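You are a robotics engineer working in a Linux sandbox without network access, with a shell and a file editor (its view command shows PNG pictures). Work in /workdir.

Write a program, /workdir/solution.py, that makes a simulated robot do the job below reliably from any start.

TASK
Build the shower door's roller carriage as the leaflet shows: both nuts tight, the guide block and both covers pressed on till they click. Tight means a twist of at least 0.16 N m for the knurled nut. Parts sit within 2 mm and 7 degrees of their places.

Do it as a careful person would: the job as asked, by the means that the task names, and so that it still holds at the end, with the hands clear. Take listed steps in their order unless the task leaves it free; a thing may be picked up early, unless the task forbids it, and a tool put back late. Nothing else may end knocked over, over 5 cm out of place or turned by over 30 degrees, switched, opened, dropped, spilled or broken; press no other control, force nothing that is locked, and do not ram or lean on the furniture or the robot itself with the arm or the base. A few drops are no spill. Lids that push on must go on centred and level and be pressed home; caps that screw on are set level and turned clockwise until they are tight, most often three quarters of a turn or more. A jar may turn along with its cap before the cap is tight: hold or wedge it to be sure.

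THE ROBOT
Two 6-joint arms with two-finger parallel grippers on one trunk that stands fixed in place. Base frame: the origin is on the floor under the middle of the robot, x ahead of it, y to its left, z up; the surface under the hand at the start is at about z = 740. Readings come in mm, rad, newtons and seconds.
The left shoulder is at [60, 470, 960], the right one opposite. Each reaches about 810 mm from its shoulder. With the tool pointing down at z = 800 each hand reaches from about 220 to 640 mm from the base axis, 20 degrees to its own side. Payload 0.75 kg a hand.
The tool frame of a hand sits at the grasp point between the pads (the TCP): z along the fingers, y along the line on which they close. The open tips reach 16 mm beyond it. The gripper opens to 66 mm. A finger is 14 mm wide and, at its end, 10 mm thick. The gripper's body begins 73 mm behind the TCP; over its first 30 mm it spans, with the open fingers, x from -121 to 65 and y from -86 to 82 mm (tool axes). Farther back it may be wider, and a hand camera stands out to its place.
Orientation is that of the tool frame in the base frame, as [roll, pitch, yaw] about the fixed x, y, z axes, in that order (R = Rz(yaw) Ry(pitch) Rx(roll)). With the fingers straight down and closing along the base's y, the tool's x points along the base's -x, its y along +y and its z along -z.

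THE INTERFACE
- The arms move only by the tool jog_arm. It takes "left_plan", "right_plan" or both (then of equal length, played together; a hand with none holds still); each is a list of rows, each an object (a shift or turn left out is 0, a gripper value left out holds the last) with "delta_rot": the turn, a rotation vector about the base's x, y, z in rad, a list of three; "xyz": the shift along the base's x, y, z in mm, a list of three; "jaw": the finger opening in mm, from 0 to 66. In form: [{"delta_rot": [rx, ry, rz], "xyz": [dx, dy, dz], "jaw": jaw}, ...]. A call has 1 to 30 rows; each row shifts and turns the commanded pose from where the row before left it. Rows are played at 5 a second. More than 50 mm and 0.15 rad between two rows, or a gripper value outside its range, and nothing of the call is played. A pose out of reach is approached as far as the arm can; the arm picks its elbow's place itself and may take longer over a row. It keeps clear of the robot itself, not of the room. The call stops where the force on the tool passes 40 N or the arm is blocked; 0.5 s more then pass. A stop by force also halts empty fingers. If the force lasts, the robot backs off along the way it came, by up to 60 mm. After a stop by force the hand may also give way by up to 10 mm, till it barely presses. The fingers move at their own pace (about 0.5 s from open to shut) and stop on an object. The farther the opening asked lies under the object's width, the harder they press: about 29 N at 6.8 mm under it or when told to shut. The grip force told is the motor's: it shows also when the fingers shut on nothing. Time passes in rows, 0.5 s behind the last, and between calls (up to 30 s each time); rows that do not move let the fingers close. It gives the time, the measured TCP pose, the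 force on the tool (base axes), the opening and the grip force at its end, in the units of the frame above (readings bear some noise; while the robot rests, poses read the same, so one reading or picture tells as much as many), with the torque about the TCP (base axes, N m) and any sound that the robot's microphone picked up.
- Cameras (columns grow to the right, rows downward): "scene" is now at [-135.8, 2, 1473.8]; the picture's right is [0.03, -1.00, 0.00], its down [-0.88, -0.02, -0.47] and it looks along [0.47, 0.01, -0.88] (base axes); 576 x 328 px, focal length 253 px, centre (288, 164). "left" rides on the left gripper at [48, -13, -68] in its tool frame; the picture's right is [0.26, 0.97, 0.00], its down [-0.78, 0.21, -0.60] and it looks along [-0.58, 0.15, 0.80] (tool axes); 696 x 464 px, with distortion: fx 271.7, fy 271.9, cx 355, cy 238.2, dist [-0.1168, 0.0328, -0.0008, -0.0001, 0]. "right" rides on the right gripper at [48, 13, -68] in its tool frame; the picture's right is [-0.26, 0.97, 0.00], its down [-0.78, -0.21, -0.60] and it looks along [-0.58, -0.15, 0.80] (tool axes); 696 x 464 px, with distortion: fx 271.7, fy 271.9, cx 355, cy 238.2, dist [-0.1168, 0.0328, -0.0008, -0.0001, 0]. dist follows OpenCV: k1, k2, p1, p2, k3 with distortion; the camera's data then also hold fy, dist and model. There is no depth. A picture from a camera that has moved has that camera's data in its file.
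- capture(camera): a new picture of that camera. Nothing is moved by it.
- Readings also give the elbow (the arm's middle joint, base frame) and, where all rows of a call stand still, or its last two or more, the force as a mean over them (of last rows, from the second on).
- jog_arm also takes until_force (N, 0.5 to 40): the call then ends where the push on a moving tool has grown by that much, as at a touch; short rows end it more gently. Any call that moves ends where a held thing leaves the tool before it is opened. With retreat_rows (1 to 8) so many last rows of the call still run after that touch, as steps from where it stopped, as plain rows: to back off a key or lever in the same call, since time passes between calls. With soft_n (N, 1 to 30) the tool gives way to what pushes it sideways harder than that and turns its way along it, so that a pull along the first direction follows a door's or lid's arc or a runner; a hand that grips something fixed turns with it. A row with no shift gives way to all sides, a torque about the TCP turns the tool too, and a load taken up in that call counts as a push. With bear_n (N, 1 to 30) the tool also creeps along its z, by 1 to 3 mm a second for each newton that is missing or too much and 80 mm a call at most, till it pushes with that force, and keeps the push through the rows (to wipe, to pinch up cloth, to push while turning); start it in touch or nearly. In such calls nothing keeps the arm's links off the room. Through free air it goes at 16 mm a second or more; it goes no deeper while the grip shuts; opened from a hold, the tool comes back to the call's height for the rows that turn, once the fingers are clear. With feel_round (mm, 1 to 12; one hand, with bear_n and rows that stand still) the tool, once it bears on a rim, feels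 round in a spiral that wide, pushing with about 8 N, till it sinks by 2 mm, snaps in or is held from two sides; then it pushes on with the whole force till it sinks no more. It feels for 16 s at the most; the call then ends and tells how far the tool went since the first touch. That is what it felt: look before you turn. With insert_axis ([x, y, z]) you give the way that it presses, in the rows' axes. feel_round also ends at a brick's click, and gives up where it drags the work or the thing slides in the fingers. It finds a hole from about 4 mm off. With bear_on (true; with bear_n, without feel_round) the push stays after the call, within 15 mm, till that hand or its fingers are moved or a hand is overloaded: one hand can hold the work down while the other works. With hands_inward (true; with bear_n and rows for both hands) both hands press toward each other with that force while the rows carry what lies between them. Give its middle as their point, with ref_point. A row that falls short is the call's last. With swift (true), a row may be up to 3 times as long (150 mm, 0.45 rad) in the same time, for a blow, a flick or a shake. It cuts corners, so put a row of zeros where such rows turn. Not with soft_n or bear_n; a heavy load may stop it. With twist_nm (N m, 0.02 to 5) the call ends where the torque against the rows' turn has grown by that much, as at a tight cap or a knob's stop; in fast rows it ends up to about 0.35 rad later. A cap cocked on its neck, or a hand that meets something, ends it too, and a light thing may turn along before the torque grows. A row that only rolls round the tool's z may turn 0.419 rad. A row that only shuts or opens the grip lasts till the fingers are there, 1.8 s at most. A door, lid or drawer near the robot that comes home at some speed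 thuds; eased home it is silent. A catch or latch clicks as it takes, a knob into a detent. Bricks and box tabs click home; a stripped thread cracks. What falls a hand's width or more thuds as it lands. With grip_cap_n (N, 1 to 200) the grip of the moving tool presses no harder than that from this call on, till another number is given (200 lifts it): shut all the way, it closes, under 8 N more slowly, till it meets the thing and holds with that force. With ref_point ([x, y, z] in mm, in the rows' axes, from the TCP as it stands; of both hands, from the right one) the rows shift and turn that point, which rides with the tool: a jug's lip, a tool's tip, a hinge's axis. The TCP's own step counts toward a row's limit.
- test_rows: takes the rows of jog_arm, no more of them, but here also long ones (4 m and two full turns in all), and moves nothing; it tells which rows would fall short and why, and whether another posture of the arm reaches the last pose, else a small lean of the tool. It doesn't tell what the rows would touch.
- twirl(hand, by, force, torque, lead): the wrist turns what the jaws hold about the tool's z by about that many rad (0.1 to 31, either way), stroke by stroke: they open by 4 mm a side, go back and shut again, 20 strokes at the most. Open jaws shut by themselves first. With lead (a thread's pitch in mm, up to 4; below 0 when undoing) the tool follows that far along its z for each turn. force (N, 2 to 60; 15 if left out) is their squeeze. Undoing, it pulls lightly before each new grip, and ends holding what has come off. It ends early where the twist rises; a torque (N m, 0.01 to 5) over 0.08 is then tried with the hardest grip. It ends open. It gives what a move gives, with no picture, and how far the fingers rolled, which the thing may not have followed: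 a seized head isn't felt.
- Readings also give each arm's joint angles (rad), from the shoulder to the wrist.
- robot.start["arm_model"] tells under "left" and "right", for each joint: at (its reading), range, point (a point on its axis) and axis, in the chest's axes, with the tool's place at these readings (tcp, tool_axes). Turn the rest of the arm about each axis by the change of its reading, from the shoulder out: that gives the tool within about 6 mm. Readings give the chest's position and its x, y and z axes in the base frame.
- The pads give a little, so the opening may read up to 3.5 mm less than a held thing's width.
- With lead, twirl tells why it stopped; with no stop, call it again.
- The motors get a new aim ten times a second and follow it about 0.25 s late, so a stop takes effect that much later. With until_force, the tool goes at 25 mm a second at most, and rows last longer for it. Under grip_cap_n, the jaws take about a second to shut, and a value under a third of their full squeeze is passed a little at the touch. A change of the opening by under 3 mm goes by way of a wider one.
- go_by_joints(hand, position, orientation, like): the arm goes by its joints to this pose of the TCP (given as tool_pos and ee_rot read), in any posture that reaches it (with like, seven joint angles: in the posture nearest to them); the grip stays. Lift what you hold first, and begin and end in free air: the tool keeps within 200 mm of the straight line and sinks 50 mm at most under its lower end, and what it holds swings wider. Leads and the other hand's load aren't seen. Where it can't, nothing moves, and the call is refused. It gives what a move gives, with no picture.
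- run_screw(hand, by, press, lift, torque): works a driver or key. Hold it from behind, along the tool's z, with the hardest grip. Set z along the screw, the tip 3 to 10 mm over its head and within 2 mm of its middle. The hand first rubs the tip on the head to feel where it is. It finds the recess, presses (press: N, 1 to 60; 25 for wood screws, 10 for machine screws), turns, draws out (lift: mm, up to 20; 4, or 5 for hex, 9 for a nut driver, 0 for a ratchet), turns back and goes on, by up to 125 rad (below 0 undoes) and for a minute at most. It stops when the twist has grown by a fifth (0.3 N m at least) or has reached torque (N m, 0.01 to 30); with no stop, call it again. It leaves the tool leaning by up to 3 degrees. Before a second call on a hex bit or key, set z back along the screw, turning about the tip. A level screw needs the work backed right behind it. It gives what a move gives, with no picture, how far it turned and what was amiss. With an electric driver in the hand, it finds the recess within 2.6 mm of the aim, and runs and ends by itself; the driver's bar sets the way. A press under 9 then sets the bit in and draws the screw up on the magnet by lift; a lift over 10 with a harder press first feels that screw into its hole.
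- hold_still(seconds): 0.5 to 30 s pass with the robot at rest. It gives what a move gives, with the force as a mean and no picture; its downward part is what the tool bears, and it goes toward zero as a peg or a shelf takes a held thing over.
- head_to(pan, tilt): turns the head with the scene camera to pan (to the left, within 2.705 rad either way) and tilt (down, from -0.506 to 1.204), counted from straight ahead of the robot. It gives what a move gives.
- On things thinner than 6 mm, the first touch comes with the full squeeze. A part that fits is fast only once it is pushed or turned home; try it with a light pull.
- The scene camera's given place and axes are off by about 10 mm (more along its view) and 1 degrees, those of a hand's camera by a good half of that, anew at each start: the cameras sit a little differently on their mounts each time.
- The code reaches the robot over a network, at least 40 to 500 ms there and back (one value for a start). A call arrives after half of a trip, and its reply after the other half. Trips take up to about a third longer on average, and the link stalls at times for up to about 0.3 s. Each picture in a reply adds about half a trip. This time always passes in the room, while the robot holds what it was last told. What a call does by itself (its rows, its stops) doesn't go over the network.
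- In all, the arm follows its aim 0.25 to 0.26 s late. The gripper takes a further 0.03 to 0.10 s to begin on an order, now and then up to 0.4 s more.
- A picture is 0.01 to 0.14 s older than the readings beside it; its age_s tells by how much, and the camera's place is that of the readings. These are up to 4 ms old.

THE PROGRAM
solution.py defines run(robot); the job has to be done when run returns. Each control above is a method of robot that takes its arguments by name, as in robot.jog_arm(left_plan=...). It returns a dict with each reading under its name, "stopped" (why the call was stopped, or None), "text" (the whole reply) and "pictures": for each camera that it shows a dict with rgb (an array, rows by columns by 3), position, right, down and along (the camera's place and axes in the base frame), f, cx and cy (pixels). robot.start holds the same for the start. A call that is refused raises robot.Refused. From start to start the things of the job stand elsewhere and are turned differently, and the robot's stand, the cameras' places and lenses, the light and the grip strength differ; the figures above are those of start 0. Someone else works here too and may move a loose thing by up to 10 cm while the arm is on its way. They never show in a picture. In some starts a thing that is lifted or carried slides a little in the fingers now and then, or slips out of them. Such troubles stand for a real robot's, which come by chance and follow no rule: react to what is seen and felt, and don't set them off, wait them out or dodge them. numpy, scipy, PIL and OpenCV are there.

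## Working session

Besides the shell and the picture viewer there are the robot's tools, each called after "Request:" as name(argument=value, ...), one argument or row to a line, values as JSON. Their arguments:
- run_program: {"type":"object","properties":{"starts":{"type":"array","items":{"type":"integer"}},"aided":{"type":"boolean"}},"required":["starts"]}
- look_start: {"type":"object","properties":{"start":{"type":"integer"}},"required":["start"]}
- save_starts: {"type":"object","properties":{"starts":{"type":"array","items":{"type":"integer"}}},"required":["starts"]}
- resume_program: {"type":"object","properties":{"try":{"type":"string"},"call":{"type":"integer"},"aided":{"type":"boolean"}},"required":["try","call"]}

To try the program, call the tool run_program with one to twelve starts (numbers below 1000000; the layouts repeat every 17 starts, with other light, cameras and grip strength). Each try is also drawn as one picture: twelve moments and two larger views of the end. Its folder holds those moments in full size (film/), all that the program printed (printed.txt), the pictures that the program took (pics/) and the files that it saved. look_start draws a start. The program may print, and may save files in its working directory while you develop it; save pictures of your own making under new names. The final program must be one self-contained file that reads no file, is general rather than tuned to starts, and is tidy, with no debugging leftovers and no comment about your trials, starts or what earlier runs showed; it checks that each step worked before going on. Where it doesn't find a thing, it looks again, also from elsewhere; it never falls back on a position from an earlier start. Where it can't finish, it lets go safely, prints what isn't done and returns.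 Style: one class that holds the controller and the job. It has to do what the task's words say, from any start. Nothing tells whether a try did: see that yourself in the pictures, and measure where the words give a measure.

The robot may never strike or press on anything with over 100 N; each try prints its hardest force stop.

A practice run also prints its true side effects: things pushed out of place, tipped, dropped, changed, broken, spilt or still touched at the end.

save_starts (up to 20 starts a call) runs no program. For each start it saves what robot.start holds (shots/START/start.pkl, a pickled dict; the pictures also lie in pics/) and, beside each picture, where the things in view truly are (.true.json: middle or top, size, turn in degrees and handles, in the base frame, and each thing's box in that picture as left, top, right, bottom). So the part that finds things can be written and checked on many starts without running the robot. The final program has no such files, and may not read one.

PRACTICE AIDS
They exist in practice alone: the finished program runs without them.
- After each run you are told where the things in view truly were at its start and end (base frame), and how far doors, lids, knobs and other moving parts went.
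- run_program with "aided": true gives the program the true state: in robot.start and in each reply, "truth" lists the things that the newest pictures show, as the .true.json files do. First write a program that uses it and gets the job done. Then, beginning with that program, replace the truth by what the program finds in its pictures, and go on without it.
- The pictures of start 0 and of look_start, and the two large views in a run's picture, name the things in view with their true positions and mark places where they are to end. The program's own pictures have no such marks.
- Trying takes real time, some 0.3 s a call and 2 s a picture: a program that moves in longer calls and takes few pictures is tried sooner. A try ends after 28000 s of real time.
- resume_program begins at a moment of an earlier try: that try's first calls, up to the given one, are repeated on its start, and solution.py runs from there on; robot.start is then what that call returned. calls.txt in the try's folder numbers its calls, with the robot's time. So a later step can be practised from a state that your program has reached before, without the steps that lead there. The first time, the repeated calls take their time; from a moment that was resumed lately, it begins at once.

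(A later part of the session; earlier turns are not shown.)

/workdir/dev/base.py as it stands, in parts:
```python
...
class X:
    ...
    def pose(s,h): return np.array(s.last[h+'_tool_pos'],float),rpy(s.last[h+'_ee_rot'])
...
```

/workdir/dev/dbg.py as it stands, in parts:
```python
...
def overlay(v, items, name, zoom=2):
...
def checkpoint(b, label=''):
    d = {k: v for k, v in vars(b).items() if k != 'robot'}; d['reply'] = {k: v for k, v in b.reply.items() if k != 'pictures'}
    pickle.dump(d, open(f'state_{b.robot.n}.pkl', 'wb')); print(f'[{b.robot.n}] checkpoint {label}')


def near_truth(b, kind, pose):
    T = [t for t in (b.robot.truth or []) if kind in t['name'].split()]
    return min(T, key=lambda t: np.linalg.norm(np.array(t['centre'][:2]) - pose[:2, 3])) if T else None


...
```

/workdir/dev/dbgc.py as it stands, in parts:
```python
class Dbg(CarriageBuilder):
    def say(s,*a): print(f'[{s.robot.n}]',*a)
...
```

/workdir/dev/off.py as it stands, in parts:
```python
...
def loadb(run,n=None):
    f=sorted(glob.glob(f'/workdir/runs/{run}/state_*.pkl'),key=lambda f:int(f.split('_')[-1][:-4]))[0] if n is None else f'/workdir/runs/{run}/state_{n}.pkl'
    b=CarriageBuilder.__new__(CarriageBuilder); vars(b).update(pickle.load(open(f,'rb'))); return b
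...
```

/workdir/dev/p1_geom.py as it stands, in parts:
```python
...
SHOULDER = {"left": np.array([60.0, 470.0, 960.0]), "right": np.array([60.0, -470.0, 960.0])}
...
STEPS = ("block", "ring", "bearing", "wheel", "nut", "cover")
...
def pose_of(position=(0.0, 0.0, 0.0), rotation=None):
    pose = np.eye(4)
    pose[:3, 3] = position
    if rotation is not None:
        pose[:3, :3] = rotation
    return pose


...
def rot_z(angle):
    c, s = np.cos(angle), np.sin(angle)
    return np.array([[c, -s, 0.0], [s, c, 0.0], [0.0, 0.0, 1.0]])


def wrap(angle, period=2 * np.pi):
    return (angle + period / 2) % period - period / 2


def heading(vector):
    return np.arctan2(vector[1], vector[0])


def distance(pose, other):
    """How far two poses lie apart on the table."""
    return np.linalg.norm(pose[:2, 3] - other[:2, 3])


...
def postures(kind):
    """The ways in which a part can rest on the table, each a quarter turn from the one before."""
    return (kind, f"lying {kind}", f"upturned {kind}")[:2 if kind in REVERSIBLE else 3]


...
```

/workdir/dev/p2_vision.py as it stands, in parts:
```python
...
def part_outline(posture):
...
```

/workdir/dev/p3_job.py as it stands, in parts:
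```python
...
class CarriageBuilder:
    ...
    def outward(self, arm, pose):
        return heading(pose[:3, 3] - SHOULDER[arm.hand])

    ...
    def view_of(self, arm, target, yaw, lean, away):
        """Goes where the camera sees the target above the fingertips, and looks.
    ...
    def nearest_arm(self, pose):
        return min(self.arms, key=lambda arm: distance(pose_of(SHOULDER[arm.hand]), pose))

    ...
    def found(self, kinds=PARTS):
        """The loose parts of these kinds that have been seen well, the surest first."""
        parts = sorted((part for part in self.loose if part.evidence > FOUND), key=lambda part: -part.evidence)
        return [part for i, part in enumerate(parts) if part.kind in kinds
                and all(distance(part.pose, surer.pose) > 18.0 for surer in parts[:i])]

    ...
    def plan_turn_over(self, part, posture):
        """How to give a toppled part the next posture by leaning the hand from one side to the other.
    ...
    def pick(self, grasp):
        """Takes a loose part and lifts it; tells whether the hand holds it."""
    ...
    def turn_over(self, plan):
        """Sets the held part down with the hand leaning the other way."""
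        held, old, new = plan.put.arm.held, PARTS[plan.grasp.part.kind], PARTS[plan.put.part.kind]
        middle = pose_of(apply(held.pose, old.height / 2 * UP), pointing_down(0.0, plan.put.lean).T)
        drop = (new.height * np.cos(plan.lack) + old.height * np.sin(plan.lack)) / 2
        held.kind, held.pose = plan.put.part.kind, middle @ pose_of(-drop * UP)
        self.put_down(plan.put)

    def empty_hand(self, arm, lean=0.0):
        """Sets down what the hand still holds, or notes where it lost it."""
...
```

```bash
cd /workdir/dev; sed -n 531,1057p p3_job.py
```

```text
        rows = [(*self.on_plate(place, 0.0)[:2, 3], radius, top) for place, radius, top in posts
                if place != ignore.place]
        rows += [(*part.pose[:2, 3], extent(part.kind), PARTS[part.kind].height)
                 for part in self.found() if part is not ignore]
        return np.array(rows)

    def clearance(self, points, obstacles):
        """The least gap between these points and the obstacles, the plate or the slab."""
        height = points[:, 2] - TABLE
        beside = np.linalg.norm(points[:, None, :2] - obstacles[:, :2], axis=-1) - obstacles[:, 2]
        return min(np.maximum(beside, height[:, None] - obstacles[:, 3]).min(), off_slab(points),
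                   np.maximum(self.off_plate(points), height - PLATE_TOP + 6.0).min())

    def room(self, spots, part):
        """How much room is left around a part that is put at these spots."""
        obstacles = self.obstacles(part)
        beside = np.linalg.norm(spots[:, None, :2] - obstacles[:, :2], axis=-1) - obstacles[:, 2]
        return np.minimum(beside.min(1), self.off_plate(spots)) - extent(part.kind)

    def rate_grasp(self, arm, part, yaw, lean, obstacles):
        """How well the hand gets at a part in this way; None if the arm does not reach."""
        tool = grasp_pose(part.kind, part.pose, yaw, lean)
        if not self.reaches(arm, tool):
            return None
        points = apply(tool, hand_points(gap_for(part.kind)))
        gap = min(self.clearance(points, obstacles), apply(tool, BODY)[:, 2].min() - TABLE - 5.0)
        score = -0.8 * abs(wrap(yaw - self.outward(arm, part.pose)))
        if part.place and part.kind != "plate":
            if not self.reaches(arm, grasp_pose(part.kind, self.lookout(part.kind, part.place, yaw), yaw, lean)):
                return None
            score += 2.0 * abs(np.sin(yaw - heading(self.plate.pose[:, 0])))
            score += 0.3 * min(0.0, off_slab(points - 25.0 * UP) - 5.0)
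        else:
            gap = min(gap, self.clearance(apply(drawn_back(tool, 30.0), hand_points(OPEN)), obstacles))
        score += min(gap, 5.0) + 0.3 * min(gap, 14.0)
        return SimpleNamespace(arm=arm, part=part, yaw=yaw, lean=lean, gap=gap, score=score)

    def best_grasp(self, arm, part, lean=0.0):
        """The best way in which this hand gets at a part, or None."""
        sides, obstacles = PARTS[part.kind].sides, self.obstacles(part)
        yaws = (heading(part.pose[:, 0]) + np.arange(sides) * 2 * np.pi / sides if sides
                else self.outward(arm, part.pose) + np.arange(-11, 12) * np.pi / 12)
        for skews in ((0.0,), (-0.25, 0.25), (-0.5, 0.5))[:3 if sides == 4 and not part.place else 1]:
            grasps = (self.rate_grasp(arm, part, yaw + skew, lean, obstacles) for yaw in yaws for skew in skews)
            grasp = best(grasp for grasp in grasps if grasp and grasp.gap > 0.5)
            if grasp:
                grasp.score -= 10.0 * abs(skews[0])
                return grasp
        return None

    def plan_put_down(self, arm, part, lean, takers, ignore=None):
        """How this hand sets a part down at a free spot that one of the takers reaches upright."""
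        spots = grid(np.arange(self.front, 530.0, 12.0), np.arange(-300.0, 301.0, 12.0), [TABLE]).reshape(-1, 3)
        out = {each.hand: np.linalg.norm(spots[:, :2] - SHOULDER[each.hand][:2], axis=1) for each in self.arms}
        reach = REACH - (115.0 if PARTS[part.kind].sides == 2 else 15.0)
        room, spare = self.room(spots, ignore or part), reach - np.min([out[each.hand] for each in takers], axis=0)
        usable = (room > 15.0) & (spare > 0.0) & (out[arm.hand] < REACH - 12.0 + 185.0 * abs(np.sin(lean)))
        merit = (0.2 * np.minimum(room, 45.0) + 0.05 * np.minimum(spare, 30.0)
                 - 0.008 * np.linalg.norm(spots - part.pose[:3, 3], axis=1))
        puts = []
        for index in sorted(np.flatnonzero(usable), key=lambda i: -merit[i])[:3]:
            yaw = self.outward(arm, pose_of(spots[index])) + (2.5 if lean < 0 else 0.0)
            there = SimpleNamespace(kind=part.kind, place=None, pose=pose_of(spots[index], rot_z(yaw)))
            puts.append(self.best_grasp(arm, there, lean))
            if puts[-1]:
                puts[-1].score += merit[index]
        return best(puts)

    def plan_relay(self, part, takers):
        """How to bring a part within the upright reach of one of the takers, or None."""
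        plans = []
        for arm in self.arms:
            for lean in LEANS:
                grasp = self.best_grasp(arm, part, lean)
                put = grasp and self.plan_put_down(arm, part, lean, takers)
                if put:
                    plans.append(SimpleNamespace(grasp=grasp, put=put, score=grasp.score + put.score - 12.0 * abs(lean)))
        return best(plans)

    def plan_turn_over(self, part, posture):
        """How to give a toppled part the next posture by leaning the hand from one side to the other.

        What the hand's turn lacks of a quarter turn, the part tips by itself when let go.
        """
        there = SimpleNamespace(kind=posture, place=None, pose=part.pose)
        lying, obstacles, plans = PARTS[part.kind].sides == 2, self.obstacles(part), []
        for arm, lean in product(self.arms, (lean for lean in LEANS if lean > -0.55)):
            yaw = heading(part.pose[:, 0])
            ways = ([(self.rate_grasp(arm, part, yaw + np.pi, lean, obstacles), -1),
                     (self.rate_grasp(arm, part, yaw, lean, obstacles), 1)] if lying
                    else [(self.best_grasp(arm, part, lean), -1)])
            for grasp, sense in ways:
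                end = np.clip(lean + sense * np.pi / 2, *TURN_OVER)
                put = grasp and grasp.gap > 0.5 and self.plan_put_down(arm, there, end, self.arms, part)
                if put:
                    lack = np.pi / 2 - abs(end - lean)
                    plans.append(SimpleNamespace(grasp=grasp, put=put, lack=lack,
                                                 score=grasp.score + put.score - 40.0 * lack ** 2))
        if not plans:
            raise Unfinished(f"no hand gets at the {part.kind}")
        return best(plans)

    def plan_step(self, kind):
        """Which part of a kind to take next and where to put it: on the plate, or else nearer to it."""
        places = self.open_places(kind)
        parts = self.found([kind])[:len(places)]
        plans, takers = [], []
        for place in places:
            there = SimpleNamespace(kind=kind, place=place, pose=self.on_plate(place, PARTS[kind].seat))
            puts = [put for put in (self.best_grasp(arm, there) for arm in self.arms) if put]
            takers += [put.arm for put in puts]
            for put in puts:
                plans += [SimpleNamespace(grasp=grasp, put=put, score=grasp.score + put.score - 8.0 * len(puts))
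                          for grasp in (self.best_grasp(put.arm, part) for part in parts) if grasp]
        if takers and not plans:
            plans = [self.plan_relay(part, takers) for part in parts]
        if best(plans) is None:
            raise Unfinished(f"no hand can bring a {kind} to its place")
        return best(plans)

    # ------------------------------------------------------------ picking up and putting down

    def holds(self, arm):
        return arm.held is not None and -5.0 < arm.opening - 2 * PARTS[arm.held.kind].radius < 2.5

    def shut_on(self, arm, part, tool):
        """Brings the open fingers to this pose around a part and shuts them; tells whether they hold it."""
        self.settle(arm, tool[:3, 3], 1.5, min(PARTS[part.kind].tips, 2.2))
        self.set_jaw(arm, 2 * PARTS[part.kind].radius - 10.0)
        arm.held = SimpleNamespace(kind=part.kind, pose=between_pads(np.linalg.inv(self.tool(arm)) @ part.pose))
        return self.holds(arm)

    def take(self, grasp):
        """Goes to a part, measures it from close by and grips it; tells whether the hand holds it."""
        arm, part, shape = grasp.arm, grasp.part, PARTS[grasp.part.kind]
        planned = heading(part.pose[:, 0])

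        def tool_at(height):
            yaw = grasp.yaw + wrap(heading(part.pose[:, 0]) - planned) * bool(shape.sides)
            return drawn_back(grasp_pose(part.kind, part.pose, yaw, grasp.lean), height)

        above = shape.height - shape.tips
        clear = AXLE_TOP + TABLE - part.pose[2, 3] + 12.0 if part.place else above + 24.0
        self.travel(arm, tool_at(clear), CRUISE, OPEN)
        view = self.look(arm)
        if not self.spot_part(view, part, 8.8):
            part.evidence, self.last_seen = 0.0, part.pose
            return False
        self.note_parts(view)
        checked = self.rate_grasp(arm, part, grasp.yaw, grasp.lean, self.obstacles(part))
        if checked and checked.gap < -1.0:
            return False
        self.follow(arm, [tool_at(above + 6.0)], gap_for(part.kind), pace=12.0)
        self.settle(arm, tool_at(above + 6.0)[:3, 3], 2.5, 5.0)
        self.follow(arm, [tool_at(0.5)], pace=6.0)
        self.spot_part(self.look(arm), part, 3.2)
        if self.shut_on(arm, part, tool_at(0.0)):
            return True
        self.let_go(arm, part.kind)
        return False

    def let_go(self, arm, kind, rise=40.0):
        """Stops pushing, opens the fingers and lifts them clear."""
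        arm.held = None
        self.play(arm, [arm.q + arm.sag], rest=1)
        self.set_jaw(arm, gap_for(kind))
        if rise:
            self.follow(arm, [self.within_reach(arm, drawn_back(self.tool(arm), rise))], pace=12.0)

    def carrying(self, arm, pose, yaw):
        """The tool's pose, turned to about this yaw, that puts the held part at this pose."""
        grip, sides = np.linalg.inv(arm.held.pose), PARTS[arm.held.kind].sides
        spin = yaw + np.pi / 2 - heading((pose @ grip)[:, 1])
        if sides:
            spin -= wrap(spin, 2 * np.pi / sides)
        return pose @ pose_of(rotation=rot_z(spin)) @ grip

    def carry(self, arm, pose, yaw):
        """Carries the held part to this pose, just high enough to clear what lies between.

        Tells whether the hand still holds it.
        """
        way = np.linspace(self.tip(arm), pose[:3, 3], 40)
        height = AXLE_TOP + 4.0 if self.off_plate(way).min() < 50.0 else PARTS["block"].height
        ends = self.tool(arm), self.carrying(arm, pose, yaw)
        hang = max(ends[0][2, 3] - way[0, 2], ends[1][2, 3] - pose[2, 3])
        height = max(height + hang, AXLE_TOP + 4.0 - min((BODY @ end[2, :3]).min() for end in ends))
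        self.travel(arm, ends[1], TABLE + height + 12.0)
        return self.holds(arm)

    def pick(self, grasp):
        """Takes a loose part and lifts it; tells whether the hand holds it."""
        if not self.take(grasp):
            return False
        arm = grasp.arm
        self.loose = [part for part in self.loose if part is not grasp.part]
        self.follow(arm, [self.within_reach(arm, drawn_back(self.tool(arm), 30.0))], pace=12.0)
        return self.holds(arm)

    def put_down(self, put):
        """Sets the held part down on the table, unless the spot turns out to be taken."""
        arm, part = put.arm, put.part
        if not self.carry(arm, raised(part.pose, 40.0), put.yaw):
            return
        self.note_parts(self.look(arm))
        if self.room(part.pose[None, :3, 3], part)[0] < 8.0:
            return
        self.follow(arm, [self.carrying(arm, raised(part.pose, 6.0), put.yaw)], pace=12.0)
        self.follow(arm, [self.carrying(arm, raised(part.pose, -2.5), put.yaw)], pace=4.0, free=False)
        if self.holds(arm):
            part.pose, part.evidence = level(self.tool(arm) @ arm.held.pose), 1.0
            self.loose.append(part)
            self.let_go(arm, part.kind)

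    def turn_over(self, plan):
        """Sets the held part down with the hand leaning the other way."""
        held, old, new = plan.put.arm.held, PARTS[plan.grasp.part.kind], PARTS[plan.put.part.kind]
        middle = pose_of(apply(held.pose, old.height / 2 * UP), pointing_down(0.0, plan.put.lean).T)
        drop = (new.height * np.cos(plan.lack) + old.height * np.sin(plan.lack)) / 2
        held.kind, held.pose = plan.put.part.kind, middle @ pose_of(-drop * UP)
        self.put_down(plan.put)

    def empty_hand(self, arm, lean=0.0):
        """Sets down what the hand still holds, or notes where it lost it."""
        for _ in range(3):
            if self.holds(arm):
                part = SimpleNamespace(kind=arm.held.kind, place=None, pose=level(pose_of(self.tip(arm))))
                put = self.plan_put_down(arm, part, lean, self.arms)
                if put:
                    self.put_down(put)
        if arm.held:
            self.last_seen = level(pose_of(self.tip(arm)))
            self.let_go(arm, arm.held.kind)

    # ------------------------------------------------------------ moving the plate

    def overreach(self, plate):
        """By how much the farthest post on a plate at this pose is too far from the nearer arm."""
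        posts = apply(plate, [(*place, 0.0) for place in AXLES + (PEG,)])[:, :2]
        out = [np.linalg.norm(posts - SHOULDER[hand][:2], axis=1) for hand in HANDS]
        return np.min(out, axis=0).max() - (REACH - 9.0)

    def plan_slide(self):
        """The least move of the plate over free table that brings it within reach, or None."""
        parts = self.found()
        middles = np.array([part.pose[:3, 3] for part in parts]).reshape(-1, 3)
        radii = np.array([extent(part.kind) for part in parts])
        steps = np.arange(-100.0, 101.0, 5.0)
        moves = grid(steps, steps, [0.0], [0.0], [0.0], np.arange(-3, 4) * 0.08).reshape(-1, 6)
        for move in sorted(moves, key=lambda move: np.linalg.norm(move * (1, 1, 0, 0, 0, 120))):
            goal = nudged(self.plate.pose, move)
            if self.overreach(goal) < -12.0 and all(
                    np.all(self.off_plate(middles, nudged(self.plate.pose, share * move)) - radii > 18.0 * share)
                    for share in (1.0, 0.67, 0.33)):
                return goal
        return None

    def bring_plate_near(self):
        """Slides the plate a little if a post on it is beyond the reach of both arms."""
        for _ in range(3):
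            if self.overreach(self.plate.pose) < 0.0:
                return
            goal, grasps = self.plan_slide(), []
            for place in ((x, 0.0) for x in (-72.0, -26.0, 0.0, 26.0, 72.0)):
                part = SimpleNamespace(kind="plate", place=place, pose=self.on_plate(place, 0.0))
                for arm, lean in product(self.arms, LEANS[:6]):
                    grasps.append(self.best_grasp(arm, part, lean))
                    if grasps[-1]:
                        grasps[-1].score -= 8.0 * lean + 0.03 * abs(place[0])
            grasp = best(grasps)
            if goal is None or grasp is None:
                return
            if self.take(grasp):
                self.drag(grasp.arm, goal @ np.linalg.inv(self.plate.pose))
            if self.spot_plate(self.view_of(grasp.arm, self.plate.pose, 0.0, 0.0, 200.0)) is None:
                self.recover_plate(grasp.arm)

    def drag(self, arm, move):
        """Moves the gripped plate over the table by this much and lets it go."""
        start = self.tool(arm)
        step = difference(raised(move @ start, 1.0), start)
        count = int(np.linalg.norm(step[:3]) / 8.0) + 1
        for share in np.minimum(np.arange(1, count + 4) / count, 1.0):
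            miss = self.joints(arm, nudged(start, share * step)) - arm.q
            command = self.commanded(arm)
            if self.play(arm, [command + miss * part for part in (0.33, 0.67, 1.0)], rest=2):
                break
        moved = self.tool(arm) @ np.linalg.inv(start)
        self.plate.pose = level(moved @ self.plate.pose)
        self.let_go(arm, "plate", AXLE_TOP + 14.0)

    # ------------------------------------------------------------ fitting

    def lookout(self, kind, place, yaw):
        """Where a held part leaves its place on the plate in the camera's view."""
        ahead = rot_z(yaw)[:, 0] * (14.0 + 0.9 * PARTS[kind].radius)
        return nudged(self.on_plate(place, AXLE_TOP + 22.0), ahead)

    def find_place(self, arm, place, yaw):
        """Looks past the held part at the plate; gives the pose of the place under it, or None."""
        if not self.carry(arm, self.lookout(arm.held.kind, place, yaw), yaw):
            return None
        known = self.plate.pose
        seen = self.spot_plate(self.look(arm))
        if seen is None:
            self.recover_plate(arm)
            return None
        target = seen @ pose_of((*place, 0.0))
        return level(target, target[2, 3]) if distance(known, seen) < 15.0 else None

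    def wiggle(self, arm):
        angle = PARTS[arm.held.kind].wiggle
        if angle:
            self.roll(arm, [angle, -angle, 0.0], 0.14)

    def enter(self, arm, mouth, pecks):
        """Pecks at the top of a post until the held part slips onto it; tells whether it did.

        Each miss makes the spots around it less likely, and the next peck goes to the likeliest.
        """
        steps = np.arange(-5.0, 5.01, 0.25)
        spots = grid(steps, steps, [0.0])[:, :, 0]
        odds = (1 + ((spots @ self.tool(arm)[:3, :2] / (1.2, 0.9)) ** 2).sum(-1) / 4) ** -3.0
        for _ in range(pecks):
            aim = mouth + spots[np.unravel_index(cv2.GaussianBlur(odds, (0, 0), 3.0).argmax(), odds.shape)]
            for _ in range(3):
                off = self.tip(arm) - aim
                if off[2] > 2.0 and np.hypot(*off[:2]) < 0.9:
                    break
                self.ease(arm, [np.r_[self.tip(arm)[:2], aim[2] + 3.5], aim + 4.0 * UP])
            self.ease(arm, [aim + 3.0 * UP, aim + UP, aim - 0.5 * UP], force=4.0)
            off = self.tip(arm) - mouth
            if off[2] > -4.0 and self.holds(arm):
                self.wiggle(arm)
            if self.tip(arm)[2] < mouth[2] - 4.0 or self.clicked or not self.holds(arm):
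                return self.holds(arm)
            away = np.linalg.norm(spots[..., :2] - off[:2], axis=-1)
            odds *= 1.0 - 0.85 / (1.0 + np.exp((away - 1.2) / 0.3))
        return False

    def lower(self, arm, target, yaw, foot):
        """Slides the held part down its post to about this height; tells whether it got there."""
        stalls = 0
        while self.holds(arm) and stalls < 5:
            height = self.tip(arm)[2] - target[2, 3]
            if height < foot + 4.0:
                return True
            self.press(arm, self.carrying(arm, raised(target, max(height - 9.0, foot)), yaw), 2.0 + stalls)
            if self.tip(arm)[2] - target[2, 3] > height - 2.0 and self.holds(arm):
                stalls += 1
                self.wiggle(arm)
        return False

    def push_home(self, arm, target, yaw):
        """Pushes the held part onto its seat, harder and harder if it has to click."""
        kind = arm.held.kind
        seated = self.carrying(arm, raised(target, PARTS[kind].seat), yaw)
        for force in (4.0, 6.0, 8.0, 10.0, 13.0) if kind in SNAPPING else (2.0, 4.0):
            self.press(arm, seated, force)
            height = self.tip(arm)[2] - target[2, 3]
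            if self.clicked if kind in SNAPPING else height < PARTS[kind].seat + 1.0:
                return True
            if not self.holds(arm):
                return False
            self.wiggle(arm)
        return self.clicked if kind in SNAPPING else height < PARTS[kind].seat + 3.0

    def tighten(self, arm):
        """Turns the nut on in small steps; tells whether it resists as a tight one does.

        The twist rises and falls as the pads slip over the knurls, so its peaks count.
        """
        twists = []
        while len(twists) < 7 and sum(twist > TWIST_FIRM for twist in twists) < 2:
            self.roll(arm, [0.1], 0.05)
            twists.append(arm.twist)
        return sum(twist > TWIST_TIGHT for twist in twists) >= 2

    def stroke(self, arm, nut):
        """Turns the held nut as far as the wrist goes; tells whether it came tight.

        Near its seat the twist is read at short intervals.
        """
        while arm.q[5] < STROKE[1] - 0.1 and self.holds(arm):
            free_run = (nut.foot - PARTS["nut"].seat - 1.2) * 2 * np.pi / PITCH
            angle, start = min(STROKE[1] - arm.q[5], 2.6, max(free_run, 0.35)), arm.q[5]
            self.roll(arm, [angle], 0.3 if angle > 0.5 else 0.12)
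            if arm.twist > TWIST_RUNNING and self.tighten(arm):
                return True
            nut.foot = max(nut.foot - (arm.q[5] - start) * PITCH / (2 * np.pi), PARTS["nut"].seat)
        return False

    def grip_anew(self, arm, nut):
        """Lets the nut go, rolls the hand back and grips it upright and on the wrist's axis."""
        drift = self.tip(arm) - self.on_plate(nut.place, 0.0)[:3, 3]
        self.plate.pose = level(nudged(self.plate.pose, drift))
        self.let_go(arm, "nut", rise=0.0)
        self.roll(arm, np.linspace(0.0, STROKE[0] - self.commanded(arm)[5], 4)[1:], 0.4)
        seen = self.spot_plate(self.look(arm), nut.place)
        post = (self.plate.pose if seen is None else seen) @ pose_of((*nut.place, 0.0))
        nut.pose = level(post, post[2, 3] + nut.foot)
        axes = pointing_down(heading(self.tool(arm)[:, 1]) - np.pi / 2)
        tool = pose_of(post[:3, 3] + (STROKE_TIPS + TIP) * UP, axes)
        if np.linalg.norm(self.tool(arm)[:2, 2]) > 0.022:
            self.follow(arm, [tool], pace=2.0)
        return self.shut_on(arm, nut, tool)

    def screw(self, arm, nut):
        """Runs the held nut down its thread; tells whether two grips in a row found it tight.

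        The hand presses down meanwhile, so that the plate does not turn along.
        """
        tight = False
        for _ in range(16):
            if not self.grip_anew(arm, nut):
                return False
            self.press(arm, self.tool(arm), 1.5 if nut.foot > PARTS["nut"].seat + 2.0 else 2.5)
            if tight and self.tighten(arm):
                return True
            tight = self.stroke(arm, nut)
        return False

    def finish(self, arm, part, target, yaw):
        """Brings a held part that is on its post home, lets it go and checks it."""
        kind, shape = part.kind, PARTS[part.kind]
        if kind == "nut":
            self.lower(arm, target, yaw, part.foot)
            part.home = self.holds(arm) and self.screw(arm, part)
        else:
            self.lower(arm, target, yaw, shape.seat + 2.0 * (kind in SNAPPING))
            part.home = self.holds(arm) and self.push_home(arm, target, yaw)
        self.let_go(arm, kind, TABLE + AXLE_TOP + 50.0 - self.tool(arm)[2, 3])
        part.home &= self.clicked or kind not in SNAPPING
        self.inspect(arm, part)

    def inspect(self, arm, part):
        """Looks, if need be from several sides, whether a part is on its post and low enough."""
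        post, seat, feet = pose_of((*part.place, 0.0)), PARTS[part.kind].seat, []
        for yaw in (None, 0.0, 1.2, -1.2):
            view = self.look(arm) if yaw is None else self.view_of(arm, self.plate.pose @ post, yaw, 0.0, 170.0)
            plate = self.spot_plate(view, part.place if part.kind == "nut" else None)
            if plate is None and yaw is not None:
                self.recover_plate(arm)
            foot = None if plate is None else height_on_post(view, part.kind, plate @ post)
            feet += [] if foot is None else [foot]
            if feet and (feet[-1] < seat + 4.0 or len(feet) == 2):
                break
        if not feet:
            self.fitted = [other for other in self.fitted if other is not part]
            self.last_seen = self.plate.pose @ post
        elif min(feet) > seat + 4.0:
            part.foot, part.home = min(feet), False
        elif part.home:
            part.foot = seat

    def rework(self, part):
        """Grips a part that is on its post but not home, and brings it home."""
        part.pose = self.on_plate(part.place, part.foot)
        grasp = best(self.best_grasp(arm, part) for arm in self.arms)
        if grasp is None:
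            raise Unfinished(f"no hand gets at a {part.kind} that is not home")
        if self.take(grasp):
            self.clicked = False
            self.finish(grasp.arm, part, level(part.pose), grasp.yaw)
        else:
            self.inspect(grasp.arm, part)

    def install(self, put):
        """Fits the held part at its place on the plate."""
        arm, kind, place = put.arm, put.part.kind, put.part.place
        for _ in range(3):
            target = self.find_place(arm, place, put.yaw)
            if target is None:
                return
            self.clicked = False
            heights = AXLE_TOP + 12.0, PARTS[kind].mouth + 6.0
            self.follow(arm, [self.carrying(arm, raised(target, height), put.yaw) for height in heights], pace=10.0)
            if not self.holds(arm):
                return
            self.look(arm)
            if self.enter(arm, target[:3, 3] + PARTS[kind].mouth * UP, 12):
                foot = THREAD_TOP if kind == "nut" else PARTS[kind].seat
                self.fitted.append(SimpleNamespace(kind=kind, place=place, foot=foot, home=False))
                self.finish(arm, self.fitted[-1], target, put.yaw)
                return
            if not self.holds(arm):
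                return

    # ------------------------------------------------------------ the job

    def advance(self, kind):
        """Makes one move towards having the parts of this kind fitted."""
        self.bring_plate_near()
        for part in self.fitted:
            if not part.home:
                self.rework(part)
                return
        self.search_parts(kind, len(self.open_places(kind)))
        plan = self.plan_step(kind)
        if self.pick(plan.grasp):
            (self.install if plan.put.part.place else self.put_down)(plan.put)
        self.empty_hand(plan.grasp.arm, plan.grasp.lean)

    def build(self):
        self.survey()
        for kind in STEPS:
            for _ in range(16):
                if self.open_places(kind):
                    self.advance(kind)
            if self.open_places(kind):
                raise Unfinished(f"a {kind} could not be fitted")

    def run(self):
        try:
            self.build()
        except (Unfinished, self.robot.Refused) as trouble:
            left = [f"{len(self.open_places(kind))} x {kind}" for kind in STEPS if self.open_places(kind)]
            print(f"Stopped: {trouble}. Not fitted: {', '.join(left)}.")
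        else:
            print("The carriage is built.")
        for arm in self.arms:
            self.empty_hand(arm)
            self.park(arm)


def run(robot):
    CarriageBuilder(robot).run()
```

```bash
cd /workdir/dev; cat e11.py; echo ------; cat mk.py; echo ------; cat dbg.py; echo ------; cat dbgc.py; echo -----; cat full.py; echo -----; cat off.py; echo ----; cat ed.py
```

```text
def main(b):
    for kind in KINDS:
        part=min(b.found([kind]),key=lambda p:distance(p.pose,pose_of(SHOULDER[b.nearest_arm(p.pose).hand])))
        for posture in postures(kind)[1:]:
            if posture.startswith('upturned'): part.pose=part.pose@pose_of(rotation=rot_z(0))
            try: plan=b.plan_turn_over(part,posture)
            except Unfinished as e: b.say(e); break
            g,u=plan.grasp,plan.put
            b.say('TURN',part.kind,'->',posture,g.arm.hand,g.part.pose[:2,3],'yaw %.2f lean %.2f gap %.1f'%(wrap(g.yaw-b.outward(g.arm,g.part.pose)),g.lean,g.gap),u.part.pose[:2,3],'yaw %.2f lean %.2f gap %.1f lack %.2f'%(wrap(u.yaw-b.outward(u.arm,u.part.pose)),u.lean,u.gap,plan.lack))
            if not b.pick(g): b.say('pick failed'); b.empty_hand(g.arm); break
            b.turn_over(plan); b.empty_hand(g.arm,u.lean)
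            part=u.part
            # after this turn the old foot points the way the fingers do
            if posture.startswith('lying'): part.pose=part.pose@pose_of(rotation=rot_z(np.pi))   # x = foot side, so that the next turn upturns it
            b.robot.tag=f'{posture}|{part.pose[0,3]:.1f}|{part.pose[1,3]:.1f}|{heading(part.pose[:,0]):.3f}'
            for yaw,away in ((-1.7,160),(0,160),(1.7,160),(0.5,230)):
                v=b.view_of(g.arm,part.pose,yaw,0.0,away); overlay(v,[(part_outline(posture),part.pose,(0,0,255))],f'v{b.robot.n}_top')
            b.robot.tag=''
            b.say('truth',near_truth(b,kind,part.pose),part.pose[:2,3]); checkpoint(b)
KINDS=STEPS
------
import sys,base64,re
src=''.join(open('/workdir/dev/'+f).read() for f in('p1_geom.py','p2_vision.py','p3_job.py'))
if len(sys.argv)>1:
    src+=open('/workdir/dev/dbg.py').read()
    st='None'
    if len(sys.argv)>2: st=repr((int(re.findall(r'state_(\d+)',sys.argv[2])[0]),base64.b64encode(open(sys.argv[2],'rb').read()).decode()))
    src+='\nSTATE='+st+'\n'+open('/workdir/dev/dbgc.py').read()+open('/workdir/dev/'+sys.argv[1]).read()
compile(src,'s','exec'); open('/workdir/solution.py','w').write(src); print(len(src.splitlines()),'lines')
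------


# ================================================================ DEBUG WRAPPER
import pickle, time, base64, traceback, copy
np.set_printoptions(precision=2, suppress=True, linewidth=200)


class Spy:
    def __init__(s, robot):
        s.r = robot; s.start = robot.start; s.Refused = robot.Refused; s.log = []; s.n = 0; s.truth = robot.start.get('truth'); s.tag = ''
    def __getattr__(s, name):
        def call(**k):
            o = getattr(s.r, name)(**k); s.n += 1
            if o.get('truth'): s.truth = o['truth']
            d = {a: b for a, b in o.items() if a != 'pictures'}; d.update(n=s.n, call=name, args=k, tag=s.tag); s.log.append(d)
            if o.get('stopped'): print(f'[{s.n}] STOPPED', o['stopped'])
            for l in o['text'].splitlines():
                if 'sound' in l.lower() or 'heard' in l.lower() or 'short' in l.lower(): print(f'[{s.n}]', l[:200])
            return o
        return call


def overlay(v, items, name, zoom=2):
    im = cv2.resize(np.clip(v.image[..., ::-1], 0, 255).astype(np.uint8), None, fx=zoom, fy=zoom, interpolation=cv2.INTER_CUBIC)
    for outline, pose, col in items:
        P = apply(pose, outline(apply(np.linalg.inv(pose), v.pose[:3, 3]))[:, :3])
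        if len(P):
            for u in project(v, P)[shows(v, P)]: cv2.circle(im, tuple(np.round((u + .5) * zoom - .5).astype(int)), 1, col, -1)
    cv2.imwrite(name + '.jpg', im, [1, 88])


def checkpoint(b, label=''):
    d = {k: v for k, v in vars(b).items() if k != 'robot'}; d['reply'] = {k: v for k, v in b.reply.items() if k != 'pictures'}
    pickle.dump(d, open(f'state_{b.robot.n}.pkl', 'wb')); print(f'[{b.robot.n}] checkpoint {label}')


def near_truth(b, kind, pose):
    T = [t for t in (b.robot.truth or []) if kind in t['name'].split()]
    return min(T, key=lambda t: np.linalg.norm(np.array(t['centre'][:2]) - pose[:2, 3])) if T else None


def run(robot):
    spy = Spy(robot)
    if STATE:
        b = Dbg.__new__(Dbg); vars(b).update(pickle.loads(base64.b64decode(STATE[1]))); spy.n = STATE[0]; b.robot = spy
    else: b = Dbg(spy)
    t = time.process_time()
    try:
        main(b)
    except Exception:
        traceback.print_exc(file=__import__('sys').stdout)
    print('calls', spy.n, 'cpu %.0f' % (time.process_time() - t))
    pickle.dump(spy.log, open('log.pkl', 'wb'))
------
class Dbg(CarriageBuilder):
    def say(s,*a): print(f'[{s.robot.n}]',*a)
    def survey(s):
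        if s.plate is None: super().survey(); s.say('survey t',s.reply['clock'],'plate',s.plate.pose[:2,3],'%.1f'%np.degrees(heading(s.plate.pose[:,0])),'votes %.2f'%s.plate.votes,[(p.kind,*p.pose[:2,3].astype(int).tolist(),round(float(p.evidence),1)) for p in s.loose])
    def advance(s,kind):
        checkpoint(s,f'==== {kind} t={s.reply["clock"]}'); super().advance(kind)
    def plan_step(s,kind):
        p=super().plan_step(kind); g,u=p.grasp,p.put
        s.say('plan',kind,g.arm.hand,g.part.pose[:2,3],'yaw %.2f lean %.2f gap %.1f'%(wrap(g.yaw-s.outward(g.arm,g.part.pose)),g.lean,g.gap),'->',u.part.place or u.part.pose[:2,3],'yaw %.2f gap %.1f'%(wrap(u.yaw-s.outward(u.arm,u.part.pose)),u.gap)); return p
    def spot_part(s,view,part,reach):
        old=part.pose; ok=super().spot_part(view,part,reach)
        if part.kind=='plate': return ok
        f=fit_part(view,part.kind,old,reach,.03)
        s.say('spot',part.kind,ok,'m%.2f s%.2f'%(f.match,f.seen),(f.pose-old)[:2,3],'in tool',(np.linalg.inv(s.tool(view.arm,view.q))@part.pose)[:3,3])
        overlay(view,[(part_outline(part.kind),f.pose,(0,0,255))],f'v{s.robot.n}_spot'); return ok
    def measure_held(s,view):
        free=view.free.copy(); old=view.arm.held.pose; f=super().measure_held(view); h=view.arm.held
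        s.say('held',h.kind,'m%.2f'%f.match,h.pose[:3,3],difference(f.pose,old)*[1,1,1,57,57,57],'w',view.arm.opening)
        overlay(SimpleNamespace(**{**vars(view),'free':free}),[(part_outline(h.kind),s.tool(view.arm,view.q)@h.pose,(0,0,255))],f'v{s.robot.n}_held'); return f
    def fit_plate(s,view,guess,rough=False):
        f=super().fit_plate(view,guess,rough); s.fits=getattr(s,'fits',[])[-2:]+[None if f is None else 'm%.2f s%.2f'%(f.match,f.seen)]; return f
    def spot_plate(s,view,axle=None):
        old=s.plate.pose; s.fits=[]; p=super().spot_plate(view,axle)
        s.say('plate',s.fits,None if p is None else difference(p,old)*[1,1,1,57,57,57])
        overlay(view,[(s.plate_outline(),old if p is None else p,(0,0,255))],f'v{s.robot.n}_plate'); return p
    def settle(s,arm,point,*a):
        n=s.robot.n; e0=s.tip(arm)-point; super().settle(arm,point,*a)
        if s.robot.n>n: s.say('settle',s.robot.n-n,e0,'->',s.tip(arm)-point)
    def shut_on(s,arm,part,tool):
        ok=super().shut_on(arm,part,tool); s.say('shut',ok,arm.held.pose[:3,3],'tilt %.1f'%np.degrees(np.linalg.norm(s.tool(arm)[:2,2])),'w',arm.opening,'g',s.reply[arm.hand+'_grip_force']); return ok
    def rel(s,kind,place):
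        P=[t for t in s.robot.truth or [] if 'plate' in t['name']]; t=near_truth(s,kind,s.on_plate(place,0))
        if not P or not t: return ''
        T=pose_of((*P[0]['centre'][:2],740),rot_z(np.radians(P[0]['yaw'])))
        return 'true %s foot %.0f tilt %s plate %s %s'%(np.array(t['centre'][:2])-apply(T,(*place,0))[:2],t['foot_top_z'][0]-740,t['tilt'],P[0]['centre'][:2],P[0]['yaw'])
    def install(s,put): s.place=put.part.place; super().install(put)
    def ease(s,arm,points,force=0.):
        super().ease(arm,points,force)
        if force: s.say('  peck off',s.tip(arm)-s.mouth,'Fz',s.reply[arm.hand+'_contact_force'][2],s.rel(arm.held.kind,s.place))
    def wiggle(s,arm):
        super().wiggle(arm); s.say('  wiggle off',s.tip(arm)-s.mouth)
    def enter(s,arm,mouth,*a):
        s.mouth=mouth; n=s.robot.n; ok=super().enter(arm,mouth,*a); s.say('enter',arm.held.kind,ok,s.robot.n-n); return ok
    def press(s,arm,tool,force):
        super().press(arm,tool,force); s.say('  press',force,'at',s.tip(arm)-s.mouth+PARTS[arm.held.kind].mouth*UP,'Fz',s.reply[arm.hand+'_contact_force'][2],'w',arm.opening,s.rel(arm.held.kind,s.place))
    def roll(s,arm,angles,pace):
        super().roll(arm,angles,pace); s.tw=getattr(s,'tw',[])+[arm.twist]*(len(angles)==1)
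    def tighten(s,arm):
        n=len(s.tw); ok=super().tighten(arm); s.say('  tighten',ok,s.tw[n:],'nut rel',s.nutrel()); return ok
    def nutrel(s):
        P=[t for t in s.robot.truth or [] if 'plate' in t['name']]; t=near_truth(s,'nut',s.on_plate(s.place,0))
        return (t['yaw']-P[0]['yaw'])%360 if P and t else None
    def stroke(s,arm,nut):
        s.tw=[]; ok=super().stroke(arm,nut); s.say('stroke',ok,'foot %.1f'%nut.foot,s.tw,s.tip(arm)-s.mouth+56*UP,'tilt %.1f tips %.1f'%(np.degrees(np.linalg.norm(s.tool(arm)[:2,2])),s.tool(arm)[2,3]-756),s.rel('nut',nut.place)); return ok
    def inspect(s,arm,part):
        home=part.home; n=s.robot.n; super().inspect(arm,part); s.say('INSPECT',part.kind,home,'->',part.home,'foot %.1f'%part.foot,'there' if any(p is part for p in s.fitted) else 'GONE','calls',s.robot.n-n,s.rel(part.kind,part.place))
    def rework(s,part):
        s.say('REWORK',part.kind,part.foot); s.place=part.place; s.mouth=s.on_plate(part.place,PARTS[part.kind].mouth)[:3,3]; super().rework(part)
    def empty_hand(s,arm,*a):
        if arm.held and not s.holds(arm):
            k=arm.held.kind; s.say('LOST',k,'at',s.tip(arm),'w',arm.opening)
        super().empty_hand(arm,*a)
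    def drag(s,arm,move):
        a=s.plate.pose; super().drag(arm,move); s.say('drag want',difference(move@a,a),'got',difference(s.plate.pose,a))
    def note_parts(s,view):
        n=len(s.loose); r=super().note_parts(view)
        if s.front is not None and len(s.loose)>n: s.say('new parts',[(p.kind,p.pose[:2,3],round(float(p.evidence),2)) for p in s.loose[n:]])
        return r
-----
def main(b):
    b.run()
-----
"""offline helpers"""
import sys; sys.path.insert(0,"/workdir/dev")
import pickle,glob,json,sys,time
exec(open('/workdir/dev/p1_geom.py').read()+open('/workdir/dev/p2_vision.py').read())
np.set_printoptions(precision=2,suppress=True,linewidth=220)
import kin, vis
FM=pickle.load(open('/workdir/dev/finger.pkl','rb'))[1]
def oldview(rgb,tool,mount,w):
    img=rgb.astype(np.float32); v=SimpleNamespace(image=img,pose=tool@mount,focal=vis.F,centre=vis.C0,dist=vis.DIST,free=np.pad(np.ones((458,690),np.float32),3))
    for hull in FINGER_HULLS:
        for sd in(-1,1): mask_out(v,apply(tool,finger_points(hull,w,sd)))
    v.wood=wood_colour(v); g=150/v.wood.mean(); v.image*=g; v.wood*=g
    return v
def omount(s,h):
    x=FM[f'{s}{h}']; t,R=vis.nominal(h); return pose_of(t+x[:3],turn(x[3:])@R)
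def draw(v,items,zoom=1,tint=True):
    im=np.clip(v.image[...,::-1],0,255).copy()
    if tint: im[v.free<.5]=im[v.free<.5]*.8+[40,0,0]
    im=cv2.resize(im.astype(np.uint8),None,fx=zoom,fy=zoom,interpolation=cv2.INTER_CUBIC if zoom>1 else cv2.INTER_AREA)
    for outline,pose,col in items:
        P=apply(pose,outline(apply(np.linalg.inv(pose),v.pose[:3,3]))[:,:3])
        for u in project(v,P)[shows(v,P)]: cv2.circle(im,tuple(np.round((u+.5)*zoom-.5).astype(int)),1 if zoom>1.5 else 0,col,-1)
    return im
def sheet(ims,n,f='/tmp/a.png'):
    ims=list(ims); ims+=[ims[0]*0]*(-len(ims)%n); cv2.imwrite(f,np.vstack([np.hstack(ims[i:i+n]) for i in range(0,len(ims),n)]))
exec(open('/workdir/dev/p3_job.py').read())
def rd(d,h): return pose_of(d[h+'_tool_pos'],kin.rpy(d[h+'_ee_rot']))
def gaps(run,s):
    log=pickle.load(open(f'/workdir/runs/{run}/log.pkl','rb')); st=pickle.load(open(f'/workdir/shots/{s}/start.pkl','rb'))
    cmd={h:rd(st,h) for h in HANDS}; out=[]
    for d in log:
        if d['call']!='jog_arm': continue
        for h in HANDS:
            if h+'_plan' in d['args']:
                U=[inverse(h,cmd[h])]
                for r in d['args'][h+'_plan']: cmd[h]=nudged(cmd[h],np.r_[r.get('xyz',[0,0,0]),r.get('delta_rot',[0,0,0])]); U.append(inverse(h,cmd[h]))
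                out.append(SimpleNamespace(h=h,n=d['n'],U=np.array(U),q=inverse(h,rd(d,h)),d=d))
    return out
def loadb(run,n=None):
    f=sorted(glob.glob(f'/workdir/runs/{run}/state_*.pkl'),key=lambda f:int(f.split('_')[-1][:-4]))[0] if n is None else f'/workdir/runs/{run}/state_{n}.pkl'
    b=CarriageBuilder.__new__(CarriageBuilder); vars(b).update(pickle.load(open(f,'rb'))); return b
def caps(run):
    log=pickle.load(open(f'/workdir/runs/{run}/log.pkl','rb')); fs=[f for f in sorted(glob.glob(f'/workdir/runs/{run}/pics/*.png'),key=lambda f:int(f.split('/')[-1].split('_')[0])) if not f.split('/')[-1].startswith('000')]
    out={}; last=None; C=[d for d in log if d['call']=='capture']; fs=fs[len(fs)-len(C):]
    for d in log:
        if d['call']=='capture': out[d['n']]=SimpleNamespace(file=fs[len(out)],hand=d['args']['camera'],read=last,tag=d['tag'],truth=d.get('truth'))
        elif 'left_width' in d: last=d
    return out
def loadview(b,c):
    j=json.load(open(c.file[:-4]+'.json')); j['rgb']=cv2.imread(c.file)[...,::-1]; j['dist']=np.array(j['dist'])
    b.robot=SimpleNamespace(capture=lambda camera:{'pictures':{camera:j}}); arm=b.arms[HANDS.index(c.hand)]
    arm.opening=c.read[c.hand+'_width']; arm.q=inverse(c.hand,rd(c.read,c.hand)); return b.look(arm)
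def crop(v,items,centre,half,size=330):
    u=project(v,centre); s=half*272/np.linalg.norm(v.pose[:3,3]-centre); z=size/(2*s)
    M=np.array([[z,0,size/2-z*u[0]],[0,z,size/2-z*u[1]]]); im=cv2.warpAffine(np.clip(v.image[...,::-1],0,255).astype(np.uint8),M,(size,size),flags=cv2.INTER_CUBIC)
    for outline,pose,col in items:
        P=apply(pose,outline(apply(np.linalg.inv(pose),v.pose[:3,3]))[:,:3])
        for p in project(v,P)[shows(v,P)]: cv2.circle(im,tuple(np.round(M@np.r_[p,1]).astype(int)),1,col,-1)
    return im
----
def sub(f,a,b,cnt=1):
    s=open(f).read(); assert s.count(a)>=1,(f,a); assert cnt!=1 or s.count(a)==1,(f,a,s.count(a)); open(f,'w').write(s.replace(a,b))
def block(f,start,end,new):
    s=open(f).read(); i=s.index(start); j=s.index(end,i); open(f,'w').write(s[:i]+new+s[j:])
G,V,J,D='p1_geom.py','p2_vision.py','p3_job.py','dbgc.py'
```

```bash
cd /workdir/dev; export OMP_NUM_THREADS=1
cat > e11.py <<'E'
def main(b):
    for kind in KINDS:
        part=min(b.found([kind]),key=lambda p:distance(p.pose,pose_of(SHOULDER[b.nearest_arm(p.pose).hand])))
        for posture in postures(kind)[1:]:
            keep=part.pose
            if posture.startswith('upturned'): part.pose=part.pose@pose_of(rotation=rot_z(np.pi))
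            try: plan=b.plan_turn_over(part,posture)
            except Unfinished as e: b.say(e); break
            g,u=plan.grasp,plan.put
            b.say('TURN',part.kind,'->',posture,g.arm.hand,g.part.pose[:2,3],'yaw %.2f lean %.2f gap %.1f'%(wrap(g.yaw-b.outward(g.arm,g.part.pose)),g.lean,g.gap),u.part.pose[:2,3],'yaw %.2f lean %.2f gap %.1f lack %.2f'%(wrap(u.yaw-b.outward(u.arm,u.part.pose)),u.lean,u.gap,plan.lack))
            if not b.pick(g): b.say('pick failed'); b.empty_hand(g.arm); break
            b.turn_over(plan); b.empty_hand(g.arm,u.lean)
            part=u.part
            b.robot.tag=f'{posture}|{part.pose[0,3]:.1f}|{part.pose[1,3]:.1f}|{heading(part.pose[:,0]):.3f}'
            for yaw,away in ((-1.7,160),(0,160),(1.7,160),(0.5,230)):
                v=b.view_of(g.arm,part.pose,yaw,0.0,away); overlay(v,[(part_outline(posture),part.pose,(0,0,255))],f'v{b.robot.n}_top')
            b.robot.tag=''
            b.say('truth',near_truth(b,kind,part.pose),part.pose[:2,3]); checkpoint(b)
KINDS=STEPS
E
ls ../runs/023_start12/ | grep state; head -3 ../runs/023_start12/printed.txt; python3 mk.py e11.py ../runs/023_start12/state_53.pkl
cat > /tmp/t.py <<'E'
exec(open('/workdir/dev/off.py').read())
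b=loadb('023_start12',53)
for kind in STEPS:
    for part in b.found([kind]):
        t=time.time()
        try: plan=b.plan_turn_over(part,'lying '+kind)
        except Unfinished as e: print(e); continue
        g,u=plan.grasp,plan.put
        print(part.kind,g.arm.hand,g.part.pose[:2,3],'yaw %.2f lean %.2f gap %.1f'%(wrap(g.yaw-b.outward(g.arm,g.part.pose)),g.lean,g.gap),u.part.pose[:2,3],'yaw %.2f lean %.2f gap %.1f lack %.2f'%(wrap(u.yaw-b.outward(u.arm,u.part.pose)),u.lean,u.gap,plan.lack),'%.1fs'%(time.time()-t))
E
python3 /tmp/t.py
```

```text
state_109.pkl
state_135.pkl
state_157.pkl
state_177.pkl
state_198.pkl
state_218.pkl
state_238.pkl
state_361.pkl
state_478.pkl
state_503.pkl
state_53.pkl
state_73.pkl
state_93.pkl
[53] survey t 113.4 plate [290.15  -4.66] 121.9 votes 10.51 [('nut', 321, 276, 1.3), ('bearing', 523, 265, 1.1), ('bearing', 434, 83, 1.5), ('cover', 371, 137, 1.3), ('wheel', 535, 1, 1.4), ('block', 702, 61, 0.2), ('cover', 710, 111, 0.1), ('block', 624, -134, 0.2), ('cover', 440, -111, 1.3), ('nut', 405, -39, 1.8), ('ring', 445, 10, 1.4), ('wheel', 330, -225, 1.0), ('block', 425, -320, 1.4), ('ring', 343, -288, 1.3), ('cover', 663, -171, 0.1), ('cover', 666, -214, 0.1), ('cover', 688, -78, 0.1)]
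[53] checkpoint ==== block t=113.4
[53] plan block right [ 425.56 -320.51] yaw 0.57 lean 0.00 gap 36.0 -> (0.0, -16.9) yaw 2.60 gap 16.9
1889 lines
no hand gets at the block
no hand gets at the ring
no hand gets at the ring
no hand gets at the bearing
no hand gets at the bearing
no hand gets at the wheel
no hand gets at the wheel
no hand gets at the nut
no hand gets at the nut
no hand gets at the cover
no hand gets at the cover
```

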